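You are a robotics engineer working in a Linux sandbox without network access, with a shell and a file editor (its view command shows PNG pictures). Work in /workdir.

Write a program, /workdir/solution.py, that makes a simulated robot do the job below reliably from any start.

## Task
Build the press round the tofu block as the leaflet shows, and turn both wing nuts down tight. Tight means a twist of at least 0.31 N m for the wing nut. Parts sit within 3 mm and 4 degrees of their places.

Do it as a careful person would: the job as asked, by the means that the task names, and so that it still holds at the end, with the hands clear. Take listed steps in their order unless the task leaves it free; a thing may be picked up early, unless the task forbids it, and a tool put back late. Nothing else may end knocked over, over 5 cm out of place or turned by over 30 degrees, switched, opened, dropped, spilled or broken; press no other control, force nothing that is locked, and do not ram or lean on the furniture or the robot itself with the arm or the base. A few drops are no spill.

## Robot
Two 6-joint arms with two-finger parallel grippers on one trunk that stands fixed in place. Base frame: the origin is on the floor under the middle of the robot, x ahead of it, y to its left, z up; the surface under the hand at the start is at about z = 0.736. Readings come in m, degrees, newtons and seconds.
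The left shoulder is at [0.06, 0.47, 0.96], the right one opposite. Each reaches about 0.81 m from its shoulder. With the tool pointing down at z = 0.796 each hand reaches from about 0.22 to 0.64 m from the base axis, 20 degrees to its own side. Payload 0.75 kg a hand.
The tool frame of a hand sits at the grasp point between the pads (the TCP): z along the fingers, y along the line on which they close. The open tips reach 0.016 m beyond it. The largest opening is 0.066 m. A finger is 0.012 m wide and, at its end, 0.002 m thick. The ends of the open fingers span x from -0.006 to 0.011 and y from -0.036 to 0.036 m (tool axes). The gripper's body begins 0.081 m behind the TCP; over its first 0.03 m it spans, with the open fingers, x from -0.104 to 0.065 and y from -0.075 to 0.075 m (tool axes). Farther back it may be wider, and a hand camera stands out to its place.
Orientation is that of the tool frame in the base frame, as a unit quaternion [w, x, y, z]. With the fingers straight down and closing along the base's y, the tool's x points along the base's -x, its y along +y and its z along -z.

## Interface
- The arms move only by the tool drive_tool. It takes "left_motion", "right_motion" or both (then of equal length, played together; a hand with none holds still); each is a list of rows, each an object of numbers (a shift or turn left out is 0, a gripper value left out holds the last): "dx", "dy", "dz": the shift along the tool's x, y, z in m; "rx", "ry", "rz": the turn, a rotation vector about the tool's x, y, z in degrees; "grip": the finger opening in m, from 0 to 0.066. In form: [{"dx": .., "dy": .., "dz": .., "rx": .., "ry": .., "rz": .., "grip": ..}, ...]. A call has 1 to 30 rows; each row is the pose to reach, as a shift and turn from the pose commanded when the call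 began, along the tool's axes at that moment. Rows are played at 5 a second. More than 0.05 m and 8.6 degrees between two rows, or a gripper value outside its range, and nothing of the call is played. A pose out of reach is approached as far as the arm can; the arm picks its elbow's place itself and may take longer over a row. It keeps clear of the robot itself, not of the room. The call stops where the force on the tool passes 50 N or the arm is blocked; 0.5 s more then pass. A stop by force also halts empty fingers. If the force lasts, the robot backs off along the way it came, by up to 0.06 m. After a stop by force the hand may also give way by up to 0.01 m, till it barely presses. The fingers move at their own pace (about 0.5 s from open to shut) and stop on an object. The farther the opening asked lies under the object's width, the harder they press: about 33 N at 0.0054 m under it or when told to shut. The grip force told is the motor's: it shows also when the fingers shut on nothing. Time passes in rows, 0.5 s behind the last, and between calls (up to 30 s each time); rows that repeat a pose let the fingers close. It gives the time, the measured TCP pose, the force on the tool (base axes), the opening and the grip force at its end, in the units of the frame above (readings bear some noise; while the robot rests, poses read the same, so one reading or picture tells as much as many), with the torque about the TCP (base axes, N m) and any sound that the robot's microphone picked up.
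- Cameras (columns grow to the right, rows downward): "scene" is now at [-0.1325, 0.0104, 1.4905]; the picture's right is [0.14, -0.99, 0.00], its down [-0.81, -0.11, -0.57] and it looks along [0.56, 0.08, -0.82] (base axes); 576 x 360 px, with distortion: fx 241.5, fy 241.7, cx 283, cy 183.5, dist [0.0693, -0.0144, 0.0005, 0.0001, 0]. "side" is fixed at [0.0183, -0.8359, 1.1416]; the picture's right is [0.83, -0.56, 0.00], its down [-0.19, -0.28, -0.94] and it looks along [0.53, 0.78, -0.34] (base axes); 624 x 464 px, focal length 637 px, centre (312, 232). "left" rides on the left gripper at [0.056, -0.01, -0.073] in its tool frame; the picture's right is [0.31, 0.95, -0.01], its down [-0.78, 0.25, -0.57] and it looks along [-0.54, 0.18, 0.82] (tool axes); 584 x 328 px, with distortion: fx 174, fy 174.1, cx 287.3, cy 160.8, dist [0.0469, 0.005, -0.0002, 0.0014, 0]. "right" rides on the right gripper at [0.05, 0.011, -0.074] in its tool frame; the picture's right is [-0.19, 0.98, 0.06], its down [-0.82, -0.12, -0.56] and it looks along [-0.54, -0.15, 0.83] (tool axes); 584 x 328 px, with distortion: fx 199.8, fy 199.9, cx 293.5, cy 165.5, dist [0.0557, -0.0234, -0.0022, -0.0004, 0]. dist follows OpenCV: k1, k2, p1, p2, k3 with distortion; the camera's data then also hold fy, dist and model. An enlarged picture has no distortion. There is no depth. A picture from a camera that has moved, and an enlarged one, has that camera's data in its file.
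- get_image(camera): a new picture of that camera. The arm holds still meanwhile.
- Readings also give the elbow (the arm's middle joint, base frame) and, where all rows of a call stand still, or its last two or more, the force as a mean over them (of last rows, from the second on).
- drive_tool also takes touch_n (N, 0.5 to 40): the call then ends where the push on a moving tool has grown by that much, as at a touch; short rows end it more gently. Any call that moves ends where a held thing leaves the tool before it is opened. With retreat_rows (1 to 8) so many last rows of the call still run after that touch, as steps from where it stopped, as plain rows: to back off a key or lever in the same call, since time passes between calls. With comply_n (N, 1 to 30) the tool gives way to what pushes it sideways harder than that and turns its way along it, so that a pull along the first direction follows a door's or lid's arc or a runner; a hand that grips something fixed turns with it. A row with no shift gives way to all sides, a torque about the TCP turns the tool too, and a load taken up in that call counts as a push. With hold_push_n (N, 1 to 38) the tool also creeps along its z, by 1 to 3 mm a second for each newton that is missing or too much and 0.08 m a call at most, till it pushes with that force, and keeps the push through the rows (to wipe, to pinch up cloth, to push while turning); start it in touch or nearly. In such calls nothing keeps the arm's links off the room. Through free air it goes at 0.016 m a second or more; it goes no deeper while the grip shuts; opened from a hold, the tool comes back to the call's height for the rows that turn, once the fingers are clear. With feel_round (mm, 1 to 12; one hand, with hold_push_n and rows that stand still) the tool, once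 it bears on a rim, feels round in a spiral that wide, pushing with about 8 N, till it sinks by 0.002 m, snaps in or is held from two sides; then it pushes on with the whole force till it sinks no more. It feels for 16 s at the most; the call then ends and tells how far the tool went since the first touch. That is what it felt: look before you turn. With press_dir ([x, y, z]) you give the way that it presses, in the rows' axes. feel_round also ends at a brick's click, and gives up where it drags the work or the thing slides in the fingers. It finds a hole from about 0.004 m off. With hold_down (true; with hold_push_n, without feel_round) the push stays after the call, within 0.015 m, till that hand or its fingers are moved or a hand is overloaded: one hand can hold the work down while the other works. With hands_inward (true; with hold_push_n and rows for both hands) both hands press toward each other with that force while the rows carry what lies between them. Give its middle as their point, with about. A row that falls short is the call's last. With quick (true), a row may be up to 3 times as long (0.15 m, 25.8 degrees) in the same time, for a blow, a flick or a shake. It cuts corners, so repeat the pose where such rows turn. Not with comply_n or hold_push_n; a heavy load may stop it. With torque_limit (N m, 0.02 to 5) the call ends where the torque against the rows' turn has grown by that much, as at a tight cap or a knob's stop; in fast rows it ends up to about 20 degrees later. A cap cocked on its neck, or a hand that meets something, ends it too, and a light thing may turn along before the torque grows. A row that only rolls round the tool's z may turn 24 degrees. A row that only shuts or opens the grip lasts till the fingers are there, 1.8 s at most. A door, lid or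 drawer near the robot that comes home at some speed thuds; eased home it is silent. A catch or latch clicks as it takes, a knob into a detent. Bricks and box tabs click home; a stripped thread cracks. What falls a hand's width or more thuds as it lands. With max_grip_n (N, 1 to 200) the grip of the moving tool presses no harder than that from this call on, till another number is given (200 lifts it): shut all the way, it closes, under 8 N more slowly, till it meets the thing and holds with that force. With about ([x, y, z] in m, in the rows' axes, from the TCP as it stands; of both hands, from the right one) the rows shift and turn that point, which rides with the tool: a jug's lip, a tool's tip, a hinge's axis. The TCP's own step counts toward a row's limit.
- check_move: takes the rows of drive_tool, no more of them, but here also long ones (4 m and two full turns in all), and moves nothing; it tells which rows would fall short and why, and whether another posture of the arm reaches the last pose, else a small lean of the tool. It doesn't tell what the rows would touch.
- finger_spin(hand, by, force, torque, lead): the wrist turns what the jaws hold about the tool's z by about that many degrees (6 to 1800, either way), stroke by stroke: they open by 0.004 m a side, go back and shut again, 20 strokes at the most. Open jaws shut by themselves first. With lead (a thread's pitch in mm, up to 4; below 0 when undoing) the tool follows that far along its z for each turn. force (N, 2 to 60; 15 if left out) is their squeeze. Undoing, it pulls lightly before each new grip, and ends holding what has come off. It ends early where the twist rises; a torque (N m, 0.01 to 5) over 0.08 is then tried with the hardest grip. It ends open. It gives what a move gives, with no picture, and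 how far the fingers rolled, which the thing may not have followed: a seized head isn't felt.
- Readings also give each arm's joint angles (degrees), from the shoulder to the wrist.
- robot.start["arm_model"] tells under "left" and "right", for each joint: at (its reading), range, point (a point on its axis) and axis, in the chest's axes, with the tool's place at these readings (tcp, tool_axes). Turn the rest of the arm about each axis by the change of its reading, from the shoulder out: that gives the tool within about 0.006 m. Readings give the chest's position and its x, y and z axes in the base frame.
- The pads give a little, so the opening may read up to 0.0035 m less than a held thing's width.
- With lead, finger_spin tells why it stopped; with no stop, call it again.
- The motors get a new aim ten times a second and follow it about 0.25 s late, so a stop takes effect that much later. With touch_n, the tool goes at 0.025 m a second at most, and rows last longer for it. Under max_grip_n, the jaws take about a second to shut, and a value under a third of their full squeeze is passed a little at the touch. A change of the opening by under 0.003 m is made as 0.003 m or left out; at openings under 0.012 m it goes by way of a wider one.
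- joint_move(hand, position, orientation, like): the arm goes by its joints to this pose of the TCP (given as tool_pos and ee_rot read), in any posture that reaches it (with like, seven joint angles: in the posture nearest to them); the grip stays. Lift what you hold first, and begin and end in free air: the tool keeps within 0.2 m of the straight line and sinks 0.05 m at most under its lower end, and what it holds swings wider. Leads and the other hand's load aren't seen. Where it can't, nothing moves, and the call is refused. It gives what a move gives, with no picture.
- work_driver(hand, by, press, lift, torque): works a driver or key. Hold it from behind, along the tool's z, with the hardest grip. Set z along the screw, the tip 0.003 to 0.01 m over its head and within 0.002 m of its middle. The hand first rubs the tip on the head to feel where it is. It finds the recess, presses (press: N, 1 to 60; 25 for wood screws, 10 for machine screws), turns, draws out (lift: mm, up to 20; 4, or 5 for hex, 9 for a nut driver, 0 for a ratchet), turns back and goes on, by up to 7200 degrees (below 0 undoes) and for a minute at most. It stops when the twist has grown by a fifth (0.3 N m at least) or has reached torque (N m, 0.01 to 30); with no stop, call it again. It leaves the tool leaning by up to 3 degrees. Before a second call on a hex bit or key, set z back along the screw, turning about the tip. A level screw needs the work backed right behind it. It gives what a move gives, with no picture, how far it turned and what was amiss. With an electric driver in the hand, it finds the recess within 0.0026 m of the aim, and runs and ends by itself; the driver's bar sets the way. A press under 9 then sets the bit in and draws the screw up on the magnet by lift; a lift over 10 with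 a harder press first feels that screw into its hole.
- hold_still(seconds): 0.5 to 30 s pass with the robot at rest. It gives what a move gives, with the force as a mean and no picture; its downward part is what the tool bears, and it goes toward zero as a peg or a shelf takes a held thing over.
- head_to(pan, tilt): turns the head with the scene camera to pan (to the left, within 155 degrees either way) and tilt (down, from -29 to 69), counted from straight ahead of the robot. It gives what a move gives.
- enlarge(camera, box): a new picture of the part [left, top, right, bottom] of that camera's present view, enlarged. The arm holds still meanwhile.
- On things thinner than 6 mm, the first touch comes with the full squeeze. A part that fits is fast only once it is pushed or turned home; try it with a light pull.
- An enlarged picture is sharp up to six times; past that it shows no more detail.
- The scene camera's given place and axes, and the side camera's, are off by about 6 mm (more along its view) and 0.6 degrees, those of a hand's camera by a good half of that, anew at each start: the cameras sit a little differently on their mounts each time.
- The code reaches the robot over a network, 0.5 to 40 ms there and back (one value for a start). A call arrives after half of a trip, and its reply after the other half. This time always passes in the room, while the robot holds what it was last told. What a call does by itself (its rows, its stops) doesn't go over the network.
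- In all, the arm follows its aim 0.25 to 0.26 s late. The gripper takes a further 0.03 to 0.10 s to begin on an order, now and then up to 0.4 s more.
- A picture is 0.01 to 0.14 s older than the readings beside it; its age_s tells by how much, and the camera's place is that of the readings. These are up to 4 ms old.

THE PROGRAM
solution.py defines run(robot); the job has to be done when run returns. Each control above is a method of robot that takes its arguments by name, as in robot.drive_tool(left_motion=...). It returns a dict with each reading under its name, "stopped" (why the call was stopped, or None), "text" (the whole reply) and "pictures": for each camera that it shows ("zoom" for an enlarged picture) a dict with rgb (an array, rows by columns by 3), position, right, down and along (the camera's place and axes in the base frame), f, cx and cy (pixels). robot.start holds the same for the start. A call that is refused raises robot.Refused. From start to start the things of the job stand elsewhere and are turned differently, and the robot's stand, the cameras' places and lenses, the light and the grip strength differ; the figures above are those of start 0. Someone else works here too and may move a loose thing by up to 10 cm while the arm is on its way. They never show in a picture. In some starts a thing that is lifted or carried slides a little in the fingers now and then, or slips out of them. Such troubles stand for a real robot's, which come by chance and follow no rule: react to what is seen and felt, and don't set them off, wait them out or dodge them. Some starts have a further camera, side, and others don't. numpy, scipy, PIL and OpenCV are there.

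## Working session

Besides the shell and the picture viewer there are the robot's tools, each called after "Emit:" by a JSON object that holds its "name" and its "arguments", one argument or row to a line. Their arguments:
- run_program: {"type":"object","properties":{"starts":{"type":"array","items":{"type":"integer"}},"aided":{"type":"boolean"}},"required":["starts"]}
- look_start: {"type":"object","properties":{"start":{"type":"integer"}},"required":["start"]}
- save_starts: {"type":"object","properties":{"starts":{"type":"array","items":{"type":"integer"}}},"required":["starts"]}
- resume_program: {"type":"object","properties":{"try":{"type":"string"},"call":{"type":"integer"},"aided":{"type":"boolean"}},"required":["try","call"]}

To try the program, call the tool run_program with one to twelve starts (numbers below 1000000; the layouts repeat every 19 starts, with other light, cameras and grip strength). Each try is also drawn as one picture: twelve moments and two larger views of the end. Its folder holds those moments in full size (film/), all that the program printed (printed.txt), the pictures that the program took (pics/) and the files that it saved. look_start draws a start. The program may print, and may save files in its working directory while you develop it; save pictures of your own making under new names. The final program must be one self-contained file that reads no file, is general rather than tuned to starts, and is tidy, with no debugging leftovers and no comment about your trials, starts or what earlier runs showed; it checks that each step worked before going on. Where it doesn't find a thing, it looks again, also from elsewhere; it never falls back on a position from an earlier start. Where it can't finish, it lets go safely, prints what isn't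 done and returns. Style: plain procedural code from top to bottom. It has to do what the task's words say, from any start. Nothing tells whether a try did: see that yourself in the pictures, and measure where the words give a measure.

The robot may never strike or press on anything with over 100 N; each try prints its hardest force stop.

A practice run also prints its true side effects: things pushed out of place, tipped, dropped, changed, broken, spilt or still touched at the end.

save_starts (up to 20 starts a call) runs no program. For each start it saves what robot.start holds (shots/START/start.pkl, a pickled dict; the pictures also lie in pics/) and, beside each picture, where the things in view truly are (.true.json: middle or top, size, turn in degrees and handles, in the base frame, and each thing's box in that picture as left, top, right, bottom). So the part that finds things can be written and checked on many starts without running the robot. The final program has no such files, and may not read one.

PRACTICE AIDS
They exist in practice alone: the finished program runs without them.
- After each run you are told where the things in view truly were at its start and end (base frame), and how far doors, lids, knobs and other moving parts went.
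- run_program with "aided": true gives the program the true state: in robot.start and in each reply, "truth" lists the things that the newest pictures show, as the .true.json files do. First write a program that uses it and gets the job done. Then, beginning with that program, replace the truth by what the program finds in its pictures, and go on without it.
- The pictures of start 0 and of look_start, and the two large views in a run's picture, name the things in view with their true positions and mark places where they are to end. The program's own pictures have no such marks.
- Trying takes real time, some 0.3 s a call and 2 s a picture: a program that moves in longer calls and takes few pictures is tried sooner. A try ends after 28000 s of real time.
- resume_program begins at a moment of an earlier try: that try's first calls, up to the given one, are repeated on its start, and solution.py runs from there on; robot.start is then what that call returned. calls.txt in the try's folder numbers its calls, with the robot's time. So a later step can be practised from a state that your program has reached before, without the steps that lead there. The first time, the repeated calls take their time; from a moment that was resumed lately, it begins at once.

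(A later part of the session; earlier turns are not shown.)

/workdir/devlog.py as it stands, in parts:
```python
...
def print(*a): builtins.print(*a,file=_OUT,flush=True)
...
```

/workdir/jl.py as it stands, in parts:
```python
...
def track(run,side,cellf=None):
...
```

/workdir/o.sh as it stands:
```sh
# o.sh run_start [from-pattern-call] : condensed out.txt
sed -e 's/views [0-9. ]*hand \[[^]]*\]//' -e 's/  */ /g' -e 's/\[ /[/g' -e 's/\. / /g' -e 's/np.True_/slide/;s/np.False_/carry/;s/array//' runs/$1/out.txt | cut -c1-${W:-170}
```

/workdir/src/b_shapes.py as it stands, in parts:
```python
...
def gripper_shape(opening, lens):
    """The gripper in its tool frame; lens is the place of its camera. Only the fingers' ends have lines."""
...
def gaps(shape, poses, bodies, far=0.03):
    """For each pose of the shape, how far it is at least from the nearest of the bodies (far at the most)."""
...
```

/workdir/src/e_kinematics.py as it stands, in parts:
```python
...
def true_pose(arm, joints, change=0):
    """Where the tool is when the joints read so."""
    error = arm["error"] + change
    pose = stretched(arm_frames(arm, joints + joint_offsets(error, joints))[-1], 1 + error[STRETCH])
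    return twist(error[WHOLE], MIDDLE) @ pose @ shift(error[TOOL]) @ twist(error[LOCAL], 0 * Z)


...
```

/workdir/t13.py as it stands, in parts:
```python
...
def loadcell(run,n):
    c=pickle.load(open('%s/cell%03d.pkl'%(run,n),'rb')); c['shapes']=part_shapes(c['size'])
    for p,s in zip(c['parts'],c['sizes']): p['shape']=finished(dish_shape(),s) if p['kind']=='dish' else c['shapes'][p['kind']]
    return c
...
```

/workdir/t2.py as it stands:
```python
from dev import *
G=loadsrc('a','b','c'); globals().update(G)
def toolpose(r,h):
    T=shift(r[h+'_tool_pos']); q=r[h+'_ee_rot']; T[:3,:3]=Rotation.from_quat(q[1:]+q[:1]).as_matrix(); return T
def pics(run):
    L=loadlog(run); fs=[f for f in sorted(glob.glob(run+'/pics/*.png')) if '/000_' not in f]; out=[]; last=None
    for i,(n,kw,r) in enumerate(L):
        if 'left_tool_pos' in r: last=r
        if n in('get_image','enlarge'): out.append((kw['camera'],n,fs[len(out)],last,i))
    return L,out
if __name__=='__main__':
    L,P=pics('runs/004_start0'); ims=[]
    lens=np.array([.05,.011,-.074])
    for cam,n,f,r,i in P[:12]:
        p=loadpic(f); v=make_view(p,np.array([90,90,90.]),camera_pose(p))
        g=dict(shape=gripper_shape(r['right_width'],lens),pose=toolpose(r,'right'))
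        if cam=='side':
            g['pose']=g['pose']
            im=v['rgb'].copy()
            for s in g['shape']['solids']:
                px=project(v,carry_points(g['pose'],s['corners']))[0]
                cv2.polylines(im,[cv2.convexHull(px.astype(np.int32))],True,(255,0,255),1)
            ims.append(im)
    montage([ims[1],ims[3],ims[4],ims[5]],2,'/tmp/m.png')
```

View /tmp/m.png

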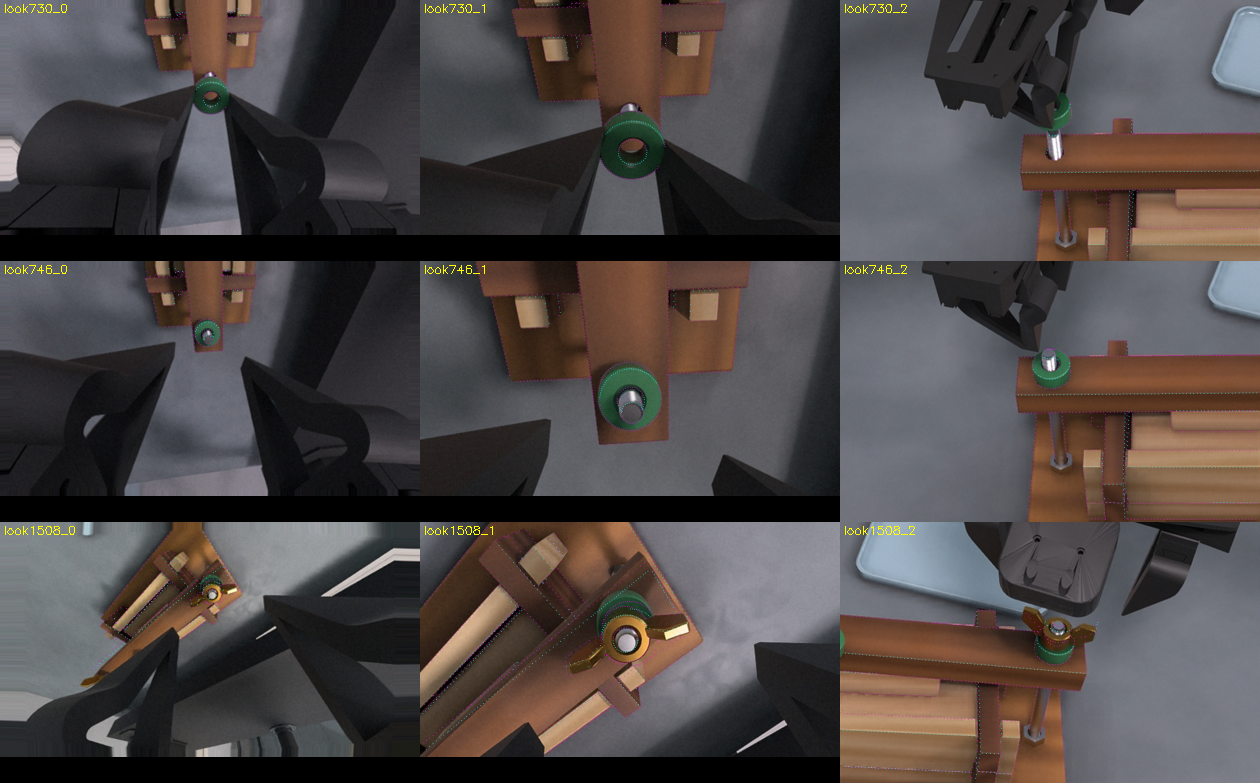

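```bash
cd /workdir && W=130 ./o.sh 023_start4 | awk '/\[1370\] look/,/\[1390\] look/' | head -14; cat jl.py; python jl.py 023_start4 right 1371 1381; W=130 ./o.sh 023_start4 | grep screw | awk 'NR%12==1' | head -44
```

```text
 [1370] look nut m 0.82/230 moved [-0.6 0.2 0.2 -0.3 -1 0 ]
 [1370] look nut m 0.82/231 moved [-0.7 0.1 0.2 -0.3 -1.2 0 ]
 sink 1.6 [0.9 -0.4 2.1 0.5 0.3 -0.1]
 sink -0.9 [1.1 -0.3 0.3 0.6 0.3 0.1]
 opened 25.8
 [1378] STOP drive_tool stopped in row 6 (right hand): the arm was blocked; the commanded pose is now the measured one
Trouble: stopped in row 6 (right hand): the arm was blocked; the commanded pose is now the measured one.
 review
 DOUBT collar 0.054973141461156096 46
 INSPECT t 0.00 [-2.8 -0.9 0.4] ns 0.75 [0.2 -0.1 0.5] ns 0.94 [0.4 -1 0.4] wd 1.00 [0.7 -1.2 0.6] wd 0.95 [-0.2 -2 -0.9] wd 0.94 
PLAN nut 0.0 left at [0 3 9.] tilt 0 lean 0 w44 o66 
 [1390] look nut m 0.95/209 moved [-0.3 -0.1 0 0 0 -0.1]
# jl.py run side first last [cell.pkl]: commands vs joints, as changes
from sim import *
import glob
np.set_printoptions(precision=2,suppress=True,linewidth=200,sign=' ',floatmode='fixed')
def track(run,side,cellf=None):
    L=loadlog(run)
    st=pickle.load(open('shots/0/start.pkl','rb'))
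    arm=new_arm(st,side); cmd=None
    if cellf:
        c=pickle.load(open(cellf,'rb')); arm=[x for x in c['arms'] if x['side']==side][0]; cmd=arm_frames(arm,arm['command'])[-1]
    for name,kw,r in L:
        if name=='joint_move' and kw['hand']==side:
            cmd=shift(kw['position']); cmd[:3,:3]=Rotation.from_quat(np.roll(kw['orientation'],-1)).as_matrix()
        elif name=='drive_tool' and side+'_motion' in kw and cmd is not None:
            w=kw[side+'_motion'][-1]; cmd=cmd@shift([w['dx'],w['dy'],w['dz']])@turn(np.r_[w['rx'],w['ry'],w['rz']]*DEG)
        else: continue
        note_readings(arm,r); yield r['n'],len(kw.get(side+'_motion',[])),arm['joints'].copy(),solve_joints(arm,cmd),r
if __name__=='__main__':
    run=glob.glob('/workdir/runs/%03d_*'%int(sys.argv[1]) if sys.argv[1].isdigit() else '/workdir/runs/'+sys.argv[1])[0]; side=sys.argv[2]; a,b=int(sys.argv[3]),int(sys.argv[4])
    q0=c0=0
    for n,rows,q,c,r in track(run,side,*sys.argv[5:]):
        if a<=n<=b: print(n,'%2d'%rows,'dc',wrap(c-c0)[:5]/DEG,'dq',wrap(q-q0)[:5]/DEG,'c-q',wrap(c-q)/DEG)
        q0,c0=q,c
1371 30 dc [ 45.23 -11.18  -2.67 -21.54  -4.76] dq [ 45.64 -10.75  -3.66 -21.81  -3.54] c-q [-0.12 -2.81  0.65  0.32 -0.90  0.04]
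1372 19 dc [ 18.20   8.72  10.94  -5.35 -24.14] dq [ 17.96   6.35  12.04  -5.30 -24.75] c-q [ 0.12 -0.45 -0.45  0.28 -0.29 -0.34]
1373 11 dc [-0.81  2.78  0.00  0.69 -3.14] dq [-0.39  3.07 -0.05  0.80 -2.56] c-q [-0.30 -0.74 -0.39  0.17 -0.87 -0.22]
1374  6 dc [ 0.00  0.54  0.00  1.42 -0.87] dq [-0.01  0.37  0.11  1.00 -1.51] c-q [-0.29 -0.57 -0.50  0.59 -0.22 -0.71]
1375  5 dc [ 0.00  0.22  0.00  0.16 -0.44] dq [-0.06  0.23 -0.08  0.41 -0.16] c-q [-0.23 -0.57 -0.42  0.34 -0.50 -0.38]
1376  4 dc [ 0.00  0.00  0.00  0.00  0.00] dq [ 0.02  0.16 -0.00  0.40 -0.21] c-q [-0.25 -0.73 -0.42 -0.06 -0.28  0.12]
1377 12 dc [-0.20 -5.55  0.09 -1.05  3.56] dq [ 0.03 -2.73  0.48 -0.59  3.57] c-q [-0.48 -3.55 -0.81 -0.52 -0.29  0.32]
1378 30 dc [-67.56 -52.02  38.15  -6.28  36.21] dq [-0.17 -0.98 -4.98 -1.41 12.56] c-q [-67.87 -54.59  42.32  -5.39  23.36 -15.56]
1380  0 dc [ 67.75  52.59 -42.94   5.39 -23.65] dq [ 0.01 -0.02 -0.47  0.10  0.40] c-q [-0.13 -1.98 -0.15 -0.11 -0.69  0.11]
1381 30 dc [-73.98 -55.49  44.58  -5.79  28.87] dq [-73.75 -56.00  44.34  -6.08  28.18] c-q [-0.36 -1.47  0.08  0.18  0.00 -0.25]
 screw 8 J6 -4.0 lag 0.74 twist 0.126 h 6.48 [0 -0.1] 43.2
 screw 98 J6 86.3 lag 0.44 twist 0.157 h 6.18 [2.1 0.3] 43.2
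 screw 194 J6 1.6 lag 0.62 twist 0.109 h 6.12 [-0.1 0.4] 43.2
 screw 290 J6 97.8 lag 0.42 twist 0.123 h 5.65 [0.4 0.7] 43.2
 screw 376 J6 3.5 lag 0.41 twist 0.128 h 5.61 [0.1 0 ] 43.2
 screw 472 J6 99.3 lag 0.61 twist 0.119 h 5.35 [1.1 -1.6] 43.2
 screw 564 J6 11.1 lag 0.59 twist 0.087 h 5.61 [-0.6 -0.6] 43.2
 screw 660 J6 107.1 lag 0.59 twist 0.090 h 5.03 [0.2 -1.7] 43.2
 screw 752 J6 19.2 lag 0.41 twist 0.096 h 5.16 [0.9 0.3] 43.2
 screw 848 J6 115.5 lag 0.11 twist 0.129 h 5.18 [0.3 -1.6] 43.2
 screw 932 J6 18.4 lag 0.48 twist 0.082 h 5.11 [-0.6 -0.2] 43.2
 screw 1028 J6 114.1 lag 0.78 twist 0.136 h 4.91 [-1 -1.] 43.2
 screw 1115 J6 21.2 lag 0.39 twist 0.059 h 4.92 [-0.1 -0.3] 43.2
 screw 1211 J6 116.9 lag 0.69 twist 0.103 h 4.70 [-0.4 -1.3] 43.2
 screw 1307 J6 32.4 lag 0.38 twist 0.093 h 4.50 [0.5 0.1] 43.2
 screw 1397 J6 122.5 lag 0.28 twist 0.147 h 4.29 [-0.1 -0.2] 43.2
 screw 1491 J6 34.8 lag 0.60 twist 0.090 h 4.39 [-0.3 0.6] 43.2
 screw 1587 J6 131.0 lag 0.40 twist 0.107 h 4.18 [-1.3 0.6] 43.2
 screw 1679 J6 43.0 lag 0.89 twist 0.071 h 4.19 [-1.4 -0.6] 43.2
 screw 1775 J6 139.4 lag 0.49 twist 0.149 h 3.84 [-1.9 0.1] 43.2
 screw 1867 J6 50.3 lag 1.05 twist 0.135 h 3.52 [-0 0.1] 43.2
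 screw 1963 J6 146.9 lag 0.45 twist 0.100 h 3.50 [-0.7 0.1] 43.2
 screw 2047 J6 50.3 lag 0.47 twist 0.066 h 3.38 [0.2 0.4] 43.2
 screw 2137 J6 140.2 lag 0.57 twist 0.157 h 3.05 [-0.5 0.9] 43.2
 screw 2228 J6 51.2 lag 0.51 twist 0.113 h 3.12 [-1.3 0.2] 43.2
 screw 2318 J6 141.2 lag 0.51 twist 0.131 h 3.07 [-2.5 0.8] 43.2
 screw 2408 J6 50.8 lag 0.41 twist 0.060 h 2.83 [-0.6 0.2] 43.2
 screw 2504 J6 146.2 lag 1.01 twist 0.123 h 2.59 [-1.4 1.5] 43.2
 screw 2597 J6 59.0 lag 0.45 twist 0.056 h 2.35 [-1.6 1.3] 43.2
 screw 2681 J6 143.1 lag 0.35 twist 0.091 h 2.10 [-2.5 3.9] 43.2
 screw 2764 J6 45.1 lag 0.38 twist 0.049 h 2.18 [-2.2 0.3] 43.2
 screw 50 J6 33.3 lag 0.45 twist 0.159 h 3.04 [2.6 1.3] 43.2
 screw 146 J6 129.4 lag 0.35 twist 0.127 h 2.13 [7.5 1.3] 43.2
 screw 222 J6 24.7 lag 0.79 twist 0.152 h 2.07 [1.8 2 ] 43.2
 screw 312 J6 114.9 lag 0.59 twist 0.117 h 1.60 [4.9 1.3] 43.2
 screw 399 J6 20.5 lag 0.53 twist 0.164 h 1.75 [1.5 1.5] 43.2
```

```bash
cd /workdir && ls runs/023_start4/film | head -20; grep -n "^137[0-9]\|^1508" runs/023_start4/calls.txt | cut -c1-100; ls runs/023_start4/cell*; cat t13.py | head -20; cat sim.py
```

```text
00_0s.png
01_96s.png
02_159s.png
03_310s.png
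04_534s.png
05_716s.png
06_931s.png
07_1121s.png
08_1376s.png
09_1875s.png
10_2043s.png
11_2258s.png
1370:1370 2008.8 s enlarge
1371:1371 2015.6 s drive_tool
1372:1372 2019.9 s drive_tool
1373:1373 2022.6 s drive_tool
1374:1374 2024.3 s drive_tool
1375:1375 2025.8 s drive_tool
1376:1376 2027.4 s drive_tool
1377:1377 2030.3 s drive_tool
1378:1378 2032.1 s drive_tool
1379:1379 2032.8 s joint_move
1508:1508 2208.8 s enlarge
runs/023_start4/cell032.pkl
runs/023_start4/cell052.pkl
runs/023_start4/cell1323.pkl
runs/023_start4/cell1504.pkl
runs/023_start4/cell162.pkl
runs/023_start4/cell205.pkl
runs/023_start4/cell260.pkl
runs/023_start4/cell307.pkl
runs/023_start4/cell383.pkl
runs/023_start4/cell427.pkl
runs/023_start4/cell468.pkl
runs/023_start4/cell506.pkl
runs/023_start4/cell581.pkl
runs/023_start4/cell641.pkl
runs/023_start4/cell704.pkl
runs/023_start4/cell748.pkl
runs/023_start4/cell796.pkl
from sim import *
import glob
def loadcell(run,n):
    c=pickle.load(open('%s/cell%03d.pkl'%(run,n),'rb')); c['shapes']=part_shapes(c['size'])
    for p,s in zip(c['parts'],c['sizes']): p['shape']=finished(dish_shape(),s) if p['kind']=='dish' else c['shapes'][p['kind']]
    return c
def dishvar(L,W,H,size):
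    shape = new_shape()
    add_solid(shape, box_corners((-L+3, -W+3, 0), (L-3, W-3, DISH_FLOOR)), BLUE)
    for out, along, far, half in ((X, Y, L, W-10), (-X, Y, L, W-10), (Y, X, W, L-10), (-Y, X, W, L-10)):
        a, b = out * far + along * half, out * far - along * half
        add_line(shape, a + H * Z, b + H * Z, out, Z, 1.0, BLUE)
        add_line(shape, a - 2 * out, b - 2 * out, out, -Z, 1.0, BLUE, 0.5)
        add_line(shape, a + H * Z - 3 * out, b + H * Z - 3 * out, -out, Z, 0.5, BLUE, 0.5)
        add_solid(shape, box_corners(b - 3 * out - 5 * along, a + 5 * along + H * Z), BLUE)
    return finished(shape,size)
if __name__=='__main__':
  ims=[]
  for run in ['runs/009_start21','runs/009_start24','runs/009_start4','runs/009_start8','runs/007_start1','runs/007_start3']:
    L,P=pics(run); T=[r['truth'] for n,k,r in L if n=='enlarge'][0]
from t2 import *
import time,sys
globals().update(loadsrc())
np.set_printoptions(suppress=True, linewidth=200, precision=2)
def fake(s):
    st=pickle.load(open(f'shots/{s}/start.pkl','rb')); T=json.load(open(f'shots/{s}/pics/000_scene.true.json'))['things']
    for c in('left','right','side'):
        f=f'shots/{s}/pics/000_{c}.true.json'
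        if os.path.exists(f): T+=[t for t in json.load(open(f))['things'] if t['centre'] not in [u['centre'] for u in T]]
    SC=np.mean([t['size'][0]/n for t in T for k,n in(('press base',.244),('wide side board',.170),('wide end board',.106),('pressing plate',.119)) if t['name']==k]); z=T[0]['foot_top_z'][0]
    cell=dict(arms=[new_arm(st,h) for h in SIDES],built=[],parts=[dict(kind=NAME[t['name']],pose=level_pose([t['centre'][0],t['centre'][1],TABLE+(0.004 if 'tofu' in t['name'] else 0)],t['yaw']*DEG)) for t in T])
    for a in cell['arms']: a['error'][2]=TABLE-z
    resize(cell,SC*MM); cell['base']=cell['parts'][0]
    cell['front']=np.array([.225,0,TABLE]); cell['fixtures']=[dict(shape=box_shape((-200,-700,0),c),pose=shift(Z*TABLE)) for c in ((230,700,15),(181,700,140))]
    t=cell['parts'][1]['pose']; t=t@turn(Z*np.pi*(t[1,0]<0))
    cell['parts'].append(dict(kind='dish',shape=finished(dish_shape(),1.02*MM),pose=t@shift(np.r_[{2:(-6,-2),4:(0,12),5:(3,12),8:(-10,0),1:(4,4),3:(1,1),0:(-10,-3)}.get(s,(8,-8)),-4]*MM)))
    return cell
def gd(g):
    P=g['pose']; z=P[:3,2]; return 'at %s tilt %.0f lean %.0f w%.0f o%.0f'%((carry_points(P,[.0027,0,.016])/MM).round(),np.arctan2(z[0],-z[2])/DEG,np.arcsin(z[1])/DEG,g['width']/MM,g['opening']/MM)
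U6=np.r_[[MM]*3,[DEG]*3]
```

View /workdir/runs/023_start4/film/10_2043s.png

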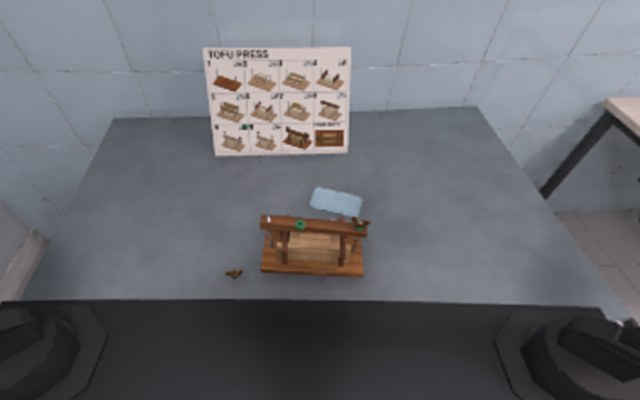

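```bash
cd /workdir && cat > /tmp/a.py <<'E'
from t13 import *
from jl import track
c=loadcell('runs/023_start4',1323); arm=c['arms'][1]
for n,rows,q,cm,r in track('runs/023_start4','right'):
    if 1372<=n<=1378:
        P=true_pose(arm,q); sh=gripper_shape(r['right_width'],arm['mount'][:3,3])
        print(n,P[:3,3],P[:3,2],[(p['kind'],round(gaps(sh,[P],[p],.05)[0]*1000)) for p in c['parts'] if gaps(sh,[P],[p],.05)[0]<.04], r['right_contact_force'])
E
PYTHONPATH=$PYTHONPATH:/workdir python /tmp/a.py
```

```text
1372 [ 0.28  0.17  0.79] [ 0.12  0.54 -0.83] [('base', 10), ('wide side', 33), ('narrow end', 39), ('bar', -6), ('collar', 4)] [-0.2, 1.5, 1.1]
1373 [ 0.28  0.17  0.76] [ 0.12  0.53 -0.84] [('base', 7), ('narrow side', 40), ('wide end', 34), ('wide side', 14), ('narrow end', 25), ('bar', -8), ('collar', 14)] [-2.9, -5.6, 1.6]
1374 [ 0.28  0.17  0.76] [ 0.12  0.55 -0.83] [('base', 7), ('narrow side', 38), ('wide end', 34), ('wide side', 14), ('narrow end', 26), ('bar', -4), ('collar', 17)] [-1.2, -1.3, 1.6]
1375 [ 0.28  0.17  0.76] [ 0.12  0.55 -0.83] [('base', 7), ('narrow side', 37), ('wide end', 33), ('wide side', 15), ('narrow end', 26), ('bar', -3), ('collar', 19)] [-1.6, -4.4, 1.8]
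1376 [ 0.28  0.17  0.75] [ 0.12  0.55 -0.83] [('base', 7), ('narrow side', 36), ('wide end', 32), ('wide side', 15), ('narrow end', 27), ('bar', -1), ('collar', 20)] [-1.1, -2.9, 1.8]
1377 [ 0.28  0.17  0.78] [ 0.11  0.54 -0.84] [('base', 8), ('wide end', 38), ('wide side', 23), ('narrow end', 32), ('bar', -8), ('collar', 3)] [2.1, 9.4, -9.5]
1378 [ 0.27  0.16  0.80] [ 0.06  0.44 -0.89] [('base', 8), ('wide side', 37), ('bar', -6), ('collar', 2)] [-1.4, -6.4, 0.3]
```

```bash
cd /workdir && cat > /tmp/a.py <<'E'
import re,glob
for r in sorted(glob.glob('runs/02[13]_*')):
    kind=None;seq=[];last=None
    for l in open(r+'/out.txt'):
        m=re.match(r'\s*(sink|rub)[^\[]*\[([^\]]*)\]',l)
        if l.startswith('PLAN'): kind=' '.join(l.split()[1:5]); seq=[]
        if m:
            v=[float(x) for x in m.group(2).split()]
            if m.group(1)=='rub': seq.append('(%.1f %.1f h%.1f y%.1f>%.1f %.1f h%.1f)'%(last[0],last[1],last[2],last[5],v[0],v[1],v[2]))
            last=v
        if 'look' in l and seq: seq.append('L')
        if ('PLACED' in l or 'Trouble' in l) and seq: print(r[5:],kind,' '.join(seq),re.sub(' +',' ',l.strip())[6:70]); seq=[]
E
python /tmp/a.py
```

```text
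021_start0 wide end 1.1 right (0.5 0.2 h12.1 y0.1>-0.3 0.6 h12.1) (-0.5 0.1 h10.8 y0.1>-1.6 -0.7 h9.5) (0.6 0.8 h11.5 y0.2>-2.1 -3.1 h4.6) L L  wide end [ 0.5 0.1 1.8 -0.5 -0.1 0.3]
021_start6 wide end 1.1 right (-1.0 0.4 h12.4 y-0.3>-0.5 -0.7 h10.9) (-0.8 0.8 h9.4 y-0.1>-0.3 0.6 h9.3) (-0.2 1.0 h9.3 y0.0>-0.6 0.4 h9.1) (-0.3 0.1 h9.4 y-0.0>-0.6 -0.2 h9.4) (0.4 1.3 h11.0 y-0.0>0.7 -0.1 h8.8) (-0.2 0.3 h7.8 y-0.0>0.3 -1.0 h5.9) L L  wide end [-0.2 0.9 6.4 -0.2 5.7 0. ]
021_start6 wide end 1.1 right (1.3 2.7 h8.9 y0.1>-0.2 1.5 h7.7) (1.4 1.4 h2.8 y0.3>1.4 1.1 h2.4) (1.4 0.6 h2.3 y0.3>1.4 0.6 h2.3) (1.7 1.4 h2.2 y0.1>1.4 1.4 h2.2) (1.5 1.6 h2.4 y0.3>1.5 1.6 h2.4) (0.8 0.5 h2.4 y0.1>2.1 0.8 h2.4) (2.5 1.7 h2.4 y0.3>1.2 1.8 h2.4) L L  wide end [ 0.1 -0.5 6.4 -0.1 5.8 0.2]
021_start6 wide end 1.1 right (-0.5 0.4 h13.8 y0.1>0.7 0.1 h14.6) (0.4 0.4 h8.6 y-0.1>-0.6 0.7 h7.7) L L  wide end [-1.3 0.4 6.4 0. 5.7 0.3]
021_start6 wide end 1.1 right (1.0 1.9 h18.5 y0.0>-0.7 -1.7 h15.0) (1.2 1.4 h11.9 y-0.1>0.4 0.5 h11.8) (0.9 0.5 h11.7 y-0.2>0.2 -0.1 h11.8) (1.3 0.8 h11.9 y-0.1>0.3 0.4 h11.8) (0.5 0.4 h11.8 y0.1>1.2 0.6 h11.9) (1.8 1.8 h11.9 y-0.0>0.6 1.0 h11.8) (1.2 0.6 h11.8 y-0.1>0.4 0.6 h11.7) (1.0 0.3 h12.3 y-0.0>1.3 -0.6 h11.8) (1.9 0.7 h11.5 y-0.0>0.4 1.5 h11.9) (0.6 0.8 h11.8 y-0.1>1.0 -0.1 h11.8) L L (1.0 1.3 h12.4 y0.1>0.5 0.9 h12.3) (0.8 1.3 h12.5 y0.0>0.9 1.4 h12.5) (1.1 1.2 h12.2 y-0.0>0.7 0.8 h12.2) (0.5 0.6 h12.4 y-0.1>0.9 0.8 h12.5) (0.1 0.3 h12.2 y-0.0>0.8 0.2 h12.4) (1.9 1.6 h12.3 y-0.1>0.2 0.5 h12.6) (1.0 1.2 h12.4 y-0.1>0.5 0.3 h12.3) (0.3 0.4 h12.4 y-0.1>-0.6 -0.3 h12.3) (0.5 -0.5 h12.6 y-0.2>-0.3 0.1 h12.6) (0.1 0.0 h12.6 y-0.0>0.6 0.3 h12.3) L L (1.2 2.4 h12.1 y-0.2>-0.2 0.1 h12.0) (0.2 1.0 h12.3 y0.1>0.5 0.3 h12.0) (0.3 1.0 h12.1 y0.1>0.2 0.7 h12.1) (0.4 1.5 h12.1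 y0.2>0.5 0.7 h12.1) (-0.2 1.2 h12.3 y0.1>0.6 1.1 h12.1) (0.7 0.5 h12.2 y0.2>-0.6 0.7 h12.2) (0.7 1.7 h12.1 y0.1>0.5 1.4 h12.0) (0.6 1.6 h12.1 y0.2>0.1 0.5 h12.1) (0.5 0.8 h12.1 y-0.1>-0.2 1.4 h12.1) (-0.3 0.6 h12.3 y-0.1>0.5 0.1 h12.2) e: the wide end does not go into its place.
021_start6 wide end 1.1 right (0.4 0.7 h17.3 y0.1>0.7 0.7 h16.4) (0.2 1.3 h19.1 y0.0>0.3 0.1 h18.3) (0.9 1.0 h21.8 y0.1>0.1 -0.1 h18.8) (0.7 1.3 h12.1 y0.1>0.9 0.1 h12.1) (0.8 1.4 h12.0 y0.1>0.7 0.3 h12.1) (1.6 -0.7 h12.8 y0.2>0.2 -1.2 h12.4) (0.3 1.2 h12.0 y0.0>0.2 1.4 h11.9) (1.0 1.8 h12.0 y0.1>0.1 -0.0 h12.1) (0.7 0.9 h12.0 y0.0>0.2 -0.1 h12.0) (0.2 1.2 h11.8 y0.0>0.3 -0.2 h11.9) L L (1.4 1.3 h11.9 y0.2>1.5 -0.1 h11.8) (1.5 0.9 h11.8 y0.1>1.6 0.5 h11.9) (1.4 -0.8 h11.8 y-0.0>1.6 0.1 h11.8) (1.2 1.7 h11.9 y0.2>1.3 1.7 h11.9) (-0.2 0.5 h11.9 y0.2>1.3 -0.1 h11.8) (2.5 1.4 h11.7 y0.2>1.3 1.8 h11.6) (0.8 0.6 h11.9 y0.0>1.3 -0.5 h11.1) (1.6 0.9 h11.3 y-0.0>1.1 -0.3 h11.1) (2.2 0.2 h10.7 y0.0>1.3 1.1 h10.7) (0.8 1.0 h11.7 y-0.0>1.3 -1.7 h11.0) L L (0.9 0.9 h11.5 y0.1>1.4 1.0 h11.2) (-0.4 1.5 h12.0 y0.0>-0.5 1.2 h12.0) (0.8 1.7 h12.0 y-0.0>0.5 1.4 h12.0) (1.2 1.8 h11.9 y0.1>1.5 1.9 h11.8) (1.1 0.3 h11.0 y-0.1>2.2 -0.2 h10.8) (1.2 0.9 h11.9 y0.3>-0.1 1.2 h11.9) (0.7 0.9 h11.9 y-0.1>1.2 1.6 h11.9) (1.1 2.1 h11.7 y0.1>1.0 1.2 h12.2) (0.4 0.5 h11.9 y0.1>-0.6 1.6 h11.9) (-0.3 -0.0 h12.0 y0.1>1.1 -1.0 h12.1) e: the wide end does not go into its place.
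023_start1 wide end 1.1 right (1.0 1.2 h9.0 y0.1>-0.7 -0.7 h5.0) L L  wide end [-0.1 0.6 -0.2 0.1 0.1 -0.1]
023_start1 wide side 0.5 left (0.7 -1.7 h8.7 y-0.3>0.4 -1.1 h5.0) L  wide side [ 0.5 -1.9 0.1 -0.1 -0.2 -0.2]
023_start1 narrow end 0.7 right (0.5 1.4 h20.0 y-0.2>-0.5 -0.6 h16.3) L  narrow end [ 0.8 -0.1 -0.2 0.8 -0.6 0.1]
023_start2 wide end 1.1 right (-0.5 0.6 h1.9 y-0.0>-0.5 0.7 h1.9) L L  wide end [ 0. -0.7 1.5 -2. -0.5 0. ]
023_start2 narrow end 0.4 right (-0.0 -0.5 h2.3 y-0.3>-0.4 -0.9 h1.1) L  narrow end [ 1.5 -0.4 0.2 -1.9 0.1 0.2]
023_start2 bar 0.1 left at (0.8 -0.0 h37.9 y0.1>0.3 0.2 h34.4) (0.6 -1.2 h31.3 y0.2>0.4 -0.6 h28.9) (0.4 -0.6 h27.0 y-0.1>0.7 -1.6 h26.3) (0.4 -0.8 h18.4 y0.3>0.3 -0.7 h15.8) (0.7 -1.2 h16.7 y0.1>0.1 -0.8 h15.3) (1.5 -1.2 h14.5 y0.1>0.5 -0.9 h13.0) (0.9 -1.4 h11.7 y0.2>1.0 -1.1 h9.3) L  bar [-0.9 -0.1 0.1 -0.2 -0.2 0.1]
023_start3 wide end 1.1 right (1.2 0.9 h13.0 y-0.1>-2.2 -2.6 h7.3) L L  wide end [ 0.1 -0.6 2.5 -0.9 0.6 0.2]
023_start4 wide end 1.1 right (1.2 1.9 h4.3 y-0.2>0.3 0.3 h0.9) L L L  wide end [ 0. 0. -0.2 -0.1 -0.3 -0. ]
023_start4 wide end 1.1 right (-0.0 1.1 h4.5 y-0.1>0.0 -0.5 h2.7) L L L  wide end [ 1. 0.4 -0.1 0.1 -0.5 0.1]
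023_start4 narrow end 0.9 right (0.8 1.6 h21.9 y0.4>0.2 -0.9 h18.3) (1.2 0.9 h9.3 y-0.0>0.5 -0.5 h7.4) (0.9 1.3 h3.3 y0.3>0.9 -0.1 h3.3) (0.9 0.4 h6.1 y0.1>1.2 0.3 h5.7) (1.1 1.0 h8.3 y0.2>1.7 0.6 h7.2) (0.1 0.9 h8.7 y-0.0>-0.2 0.7 h8.5) (0.1 1.3 h10.9 y0.1>-1.1 -1.4 h7.0) (0.5 1.8 h5.8 y-0.0>-0.1 -0.5 h2.9) L  narrow end [ 1.5 -0.1 0.4 -0.7 -0.7 0. ]
023_start4 collar 0.5 left at (0.3 -0.1 h19.4 y0.3>-0.3 0.0 h13.5) L  collar [-0.1 1.3 0.6 0.5 0.8 0.4]
023_start5 wide end 1.1 right (0.4 1.4 h8.9 y0.1>-0.3 -1.5 h5.5) L L L  wide end [-0.9 0.1 -0.3 -0.3 -0.5 0.2]
023_start5 wide side 0.5 left (0.1 -0.7 h10.7 y-0.1>-0.9 -1.0 h8.9) L  wide side [ 1.2 0.6 -0.1 -0. -0.6 -0. ]
023_start5 narrow end 0.4 right (0.7 0.9 h6.3 y-0.2>-1.0 -0.7 h6.8) (0.2 0.5 h8.1 y0.2>-1.8 -0.8 h2.6) L  narrow end [-0.7 -0.1 0. 0.2 -0.5 -0.2]
```

```bash
cd /workdir
for s in 1 2 4 5 6; do echo "start $s"; grep "INSPECT t\|ADJUST" runs/023_start$s/out.txt | sed 's/INSPECT t [0-9.]* \(\[[^]]*\]\).*/\1/; s/ADJUST \(.\).*/A\1/; s/  */ /g' | tr -d '\n'; echo; grep TRUE runs/023_start$s/out.txt | grep -o "|tb [-0-9]* [-0-9]*" | tr -d '\n'; echo; done; W=140 ./o.sh 023_start6 | grep -v "centre\|sink\|grip " | grep -B7 -A3 "left the tool" | tail -14
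```

```text
start 1
 [ 0.2 0.5 -0.3] [ 0.1 0.5 -0.4] [-0.2 0.5 -0.4] [-0.2 0.5 -0.3] [-0.2 0.5 -0.3] [-0.3 0.6 -0.3] [-0.3 0.6 -0.3] [-0.4 0.5 -0.3] [-0.5 1.8 -0. ] [-0.5 1.7 0. ] [-0.5 1.5 -0.1] [-0.5 1.5 -0.1] [-0.5 1.5 -0.1] [-0.5 1.5 -0.1] [-0.5 1.5 -0.1]
|tb 0 1|tb 0 1|tb 0 1|tb 0 1|tb 0 1|tb 0 1|tb 0 1|tb 0 2|tb 0 2|tb 0 2
start 2
 [-0.2 0.1 0.2] [-0.3 0. 0.1] [-0.6 0. 0.1]An [-0.6 0. 0.1] [ 0.2 0. -0. ]An [ 0.1 0. -0. ] [-0.4 0.1 0.2] [-0.2 0. 0.3] [-0.7 0.1 0.3] [-0.7 0.1 0.3] [-0.7 0.1 0.3] [-0.6 0.1 0.3] [-0.4 0.1 0.2] [-0.3 0.2 0.2] [-0.2 0.1 0.1] [-0.1 0.2 0.1] [-0.7 0. 0.6] [-0.7 0. 0.6] [-0.7 0. 0.6] [-0.7 0. 0.6]
|tb -1 0|tb -1 0|tb -1 0|tb -1 0|tb -1 0|tb -1 0|tb -1 0|tb -1 0|tb -1 0|tb 0 0|tb -1 0|tb -1 0|tb 0 0|tb 0 0
start 4
 [-0.3 -0.2 0.1] [-0.4 -0.2 0. ]An [-0.4 -0.2 0. ] [-0.6 -0.2 -0. ] [-0.7 -0.2 -0. ] [-0.7 -0.2 -0. ] [-0.4 -0.2 -0.1] [-0.5 -0.3 -0.1] [-2.2 -0.3 0.2] [-2.2 -0.2 0.2] [-2.4 -0.3 0.1] [-2.4 -0.3 0.1] [-2.3 -0.4 0. ] [-2.3 -0.5 0. ] [-2.4 -0.5 -0. ] [-2.5 -0.3 0.2] [-2.5 -0.3 0.2] [-2.8 -0.9 0.4]
|tb -1 -1|tb -1 -1|tb -1 -1|tb -1 -1|tb -1 -1|tb -1 -1|tb -2 -1|tb -2 -1|tb -2 -1|tb -2 -1|tb -2 -1|tb -2 0|tb -2 0|tb -2 0|tb -2 -2
start 5
 [ 0. -0.2 0.3] [ 0. -0.2 0.3]An [-0.2 -0.2 0.1] [-0.4 -0.2 0. ]An [-0.4 -0.2 0. ]An [-0.4 -0.2 -0. ] [-0.4 -0.1 0. ] [-0.4 -0.2 0. ] [-0.2 -0.2 0.1] [-0.6 -0.2 0.2] [-0.6 -0.2 0.2] [-0.5 -0.2 0.2] [-0.6 -0.2 0.1] [-0.5 -0.2 0.1] [-0.6 -0.2 0.2] [-0.5 -0.2 0.1]
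|tb 0 0|tb 0 0|tb 0 0|tb 0 0|tb 0 0|tb 0 0|tb 0 0|tb 0 0|tb 0 0
start 6
 [0.1 0.8 0. ] [0.2 0.8 0. ] [ 0. 0.8 -0. ] [-0. 0.8 -0.2] [-0.1 0.6 -0.1] [-0.1 0.6 -0.1] [-4.5 1. 0.5] [-4.5 1. 0.6] [-4.5 1. 0.6] [-4.5 1. 0.6] [-4.5 1. 0.6]
|tb 0 0|tb 0 0|tb 0 0|tb 0 0|tb 0 0|tb -4 1
 search tofu [('0.99', ([551., -94., 740.])), ('0.73', array([770., 31., 740.]))]
--
 checkpoint 295
 INSPECT t 0.90 [-0.1 0.6 -0.1] ns 0.79 [0.2 -0.7 -0.4] ns 0.98 [0.1 0.4 -0.4] wd 0.92 [-0.5 -0.1 -0.8] wd 0.90 [0.5 0.1 -0.9]
PLAN wide side 0.3 left at [0 0 30.] tilt -12 lean -0 w12 o38 
 [299] look wide side m 0.98/237 moved [0 0 0 0 0 0.]
 pick miss [0.5 -0.9 1.1 -0.2 0.2 0.3] opening 10.9 of 11.961086332614771
 [310] look wide side m 0.99/190 moved [-1.1 0.2 0.3 0 -1.4 -0 ]
 aim (0, 35, 42, 0) 0.0
 [311] STOP drive_tool stopped in row 5 (left hand): the held thing left the tool; the commanded pose is now the measured one
Trouble: stopped in row 5 (left hand): the held thing left the tool; the commanded pose is now the measured one.
The wide side could not be put away: it has left the fingers.
 opened 12.9
 review wide side 0.93 [3.2 -0.7 -3.3]
```

```bash
cd /workdir && W=140 ./o.sh 023_start6 | awk '/\[311\] STOP/,0' | sed -n 6,50p | grep -v centre | head -36 | cut -c1-110;  W=110 ./o.sh 023_start4 | awk '/checkpoint 427/,/checkpoint 468/' | grep "PLAN\|opened\|sink\|PLACED" | sed -n '1p;8,$p'
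```

```text
 search wide side [('0.65', ([565., 252., 736.])), ('0.61', array([564., 237., 736.]))]
 INSPECT t 0.90 [-0.1 0.6 -0.1] ns 0.79 [0.2 -0.8 -0.4] ns 0.98 [0.1 0.4 -0.4] wd 0.92 [-0.5 -0.1 -0.8] wd 0.9
PLAN wide side 1.1 left at [0 0 30.] tilt -24 lean -7 w12 o38 
 [324] look wide side m 0.97/227 moved [0.1 0.1 0 0 0 0 ]
 sink 1.8 [1.3 -0.9 2.6 -0.4 -0.1 -0.2]
 sink -0.7 [-1.3 0.9 -3.6 0.2 0.6 -0.2]
 pick miss [0.8 -0.3 3.8 0 -0.6 -0 ] opening 11.2 of 11.961086332614771
 [334] look wide side m 0.92/203 moved [-0.1 -1 0.7 -0 2.5 -1.2]
 aim (0, -35, 42, 0) 2.94060282006798
 [337] look wide side m 0.98/189 moved [-0 0.2 -0.1 -0.1 -0.2 0.3]
 [342] look wide side m 0.98/185 moved [0.1 0.1 0.1 -0.1 -0.4 0.2]
 sink 18.4 [-0.2 -0.2 17.8 -0.2 -0.5 -0 ]
 sink 15.4 [-0.4 0.2 14.6 -0 -0.4 -0 ]
 sink 12.1 [-1.4 0.6 9.8 0.3 0 -0.1]
 sink 7.2 [-0.6 -0.6 7.5 -0.1 -0.3 -0.2]
 sink 4.7 [-1 0.3 3.1 0.2 -0 -0.2]
 sink -1.0 [0.1 -1.1 1.5 0.5 0.1 0 ]
 sink -3.5 [0.3 -1.9 0.7 0.2 -0.2 -0.2]
 opened 17.8
 [360] look wide side m 0.98/172 moved [-0.3 0.7 -0.3 -0.2 0.2 0.7]
 PLACED wide side [0.3 -1.3 0.4 0 0 0.3]
 TRUE base [0.35, -0.034, 0.813] -91.0 |tb -4 1 -23 |ns 35 -2 -37 |ns -35 0 -37 |we 1 66 -27 |we -1 -68 -27 |w
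 checkpoint 363
 INSPECT t 0.92 [-4.5 1 0.5] ns 0.96 [-0.4 -0.8 0.2] ns 1.00 [-0.3 -0.5 0.5] wd 0.91 [0.5 -0.7 -0.7] wd 0.95 [
Trouble: no hand can take the wide side where it is.
 review
 search wide side [('0.69', ([565., 252., 736.])), ('0.64', array([564., 237., 736.]))]
 INSPECT t 0.93 [-4.5 1 0.6] ns 0.95 [-0.4 -0.9 0.2] ns 1.00 [-0.3 -0.6 0.5] wd 0.91 [0.5 -0.8 -0.7] wd 0.95 [
Trouble: no hand can take the wide side where it is.
 review
 search wide side [('0.69', ([565., 252., 736.])), ('0.64', array([564., 237., 736.]))]
 INSPECT t 0.93 [-4.5 1 0.6] ns 0.95 [-0.4 -0.9 0.2] ns 1.00 [-0.3 -0.6 0.5] wd 0.91 [0.5 -0.8 -0.7] wd 0.95 [
PLAN wide side 0.6 left at [0 0 32.] tilt -34 lean 0 w13 o39 
 sink 6.9 [0.2 0.4 5.7 0.2 0.3 -0 ]
 sink 3.1 [0.7 0.6 1.8 0.3 0.3 -0.2]
 sink -0.7 [1.2 0.4 0.1 0.1 0.4 -0 ]
 opened 18.4
 PLACED wide side [0.9 -0 -0 0 -0.8 0.2]
```

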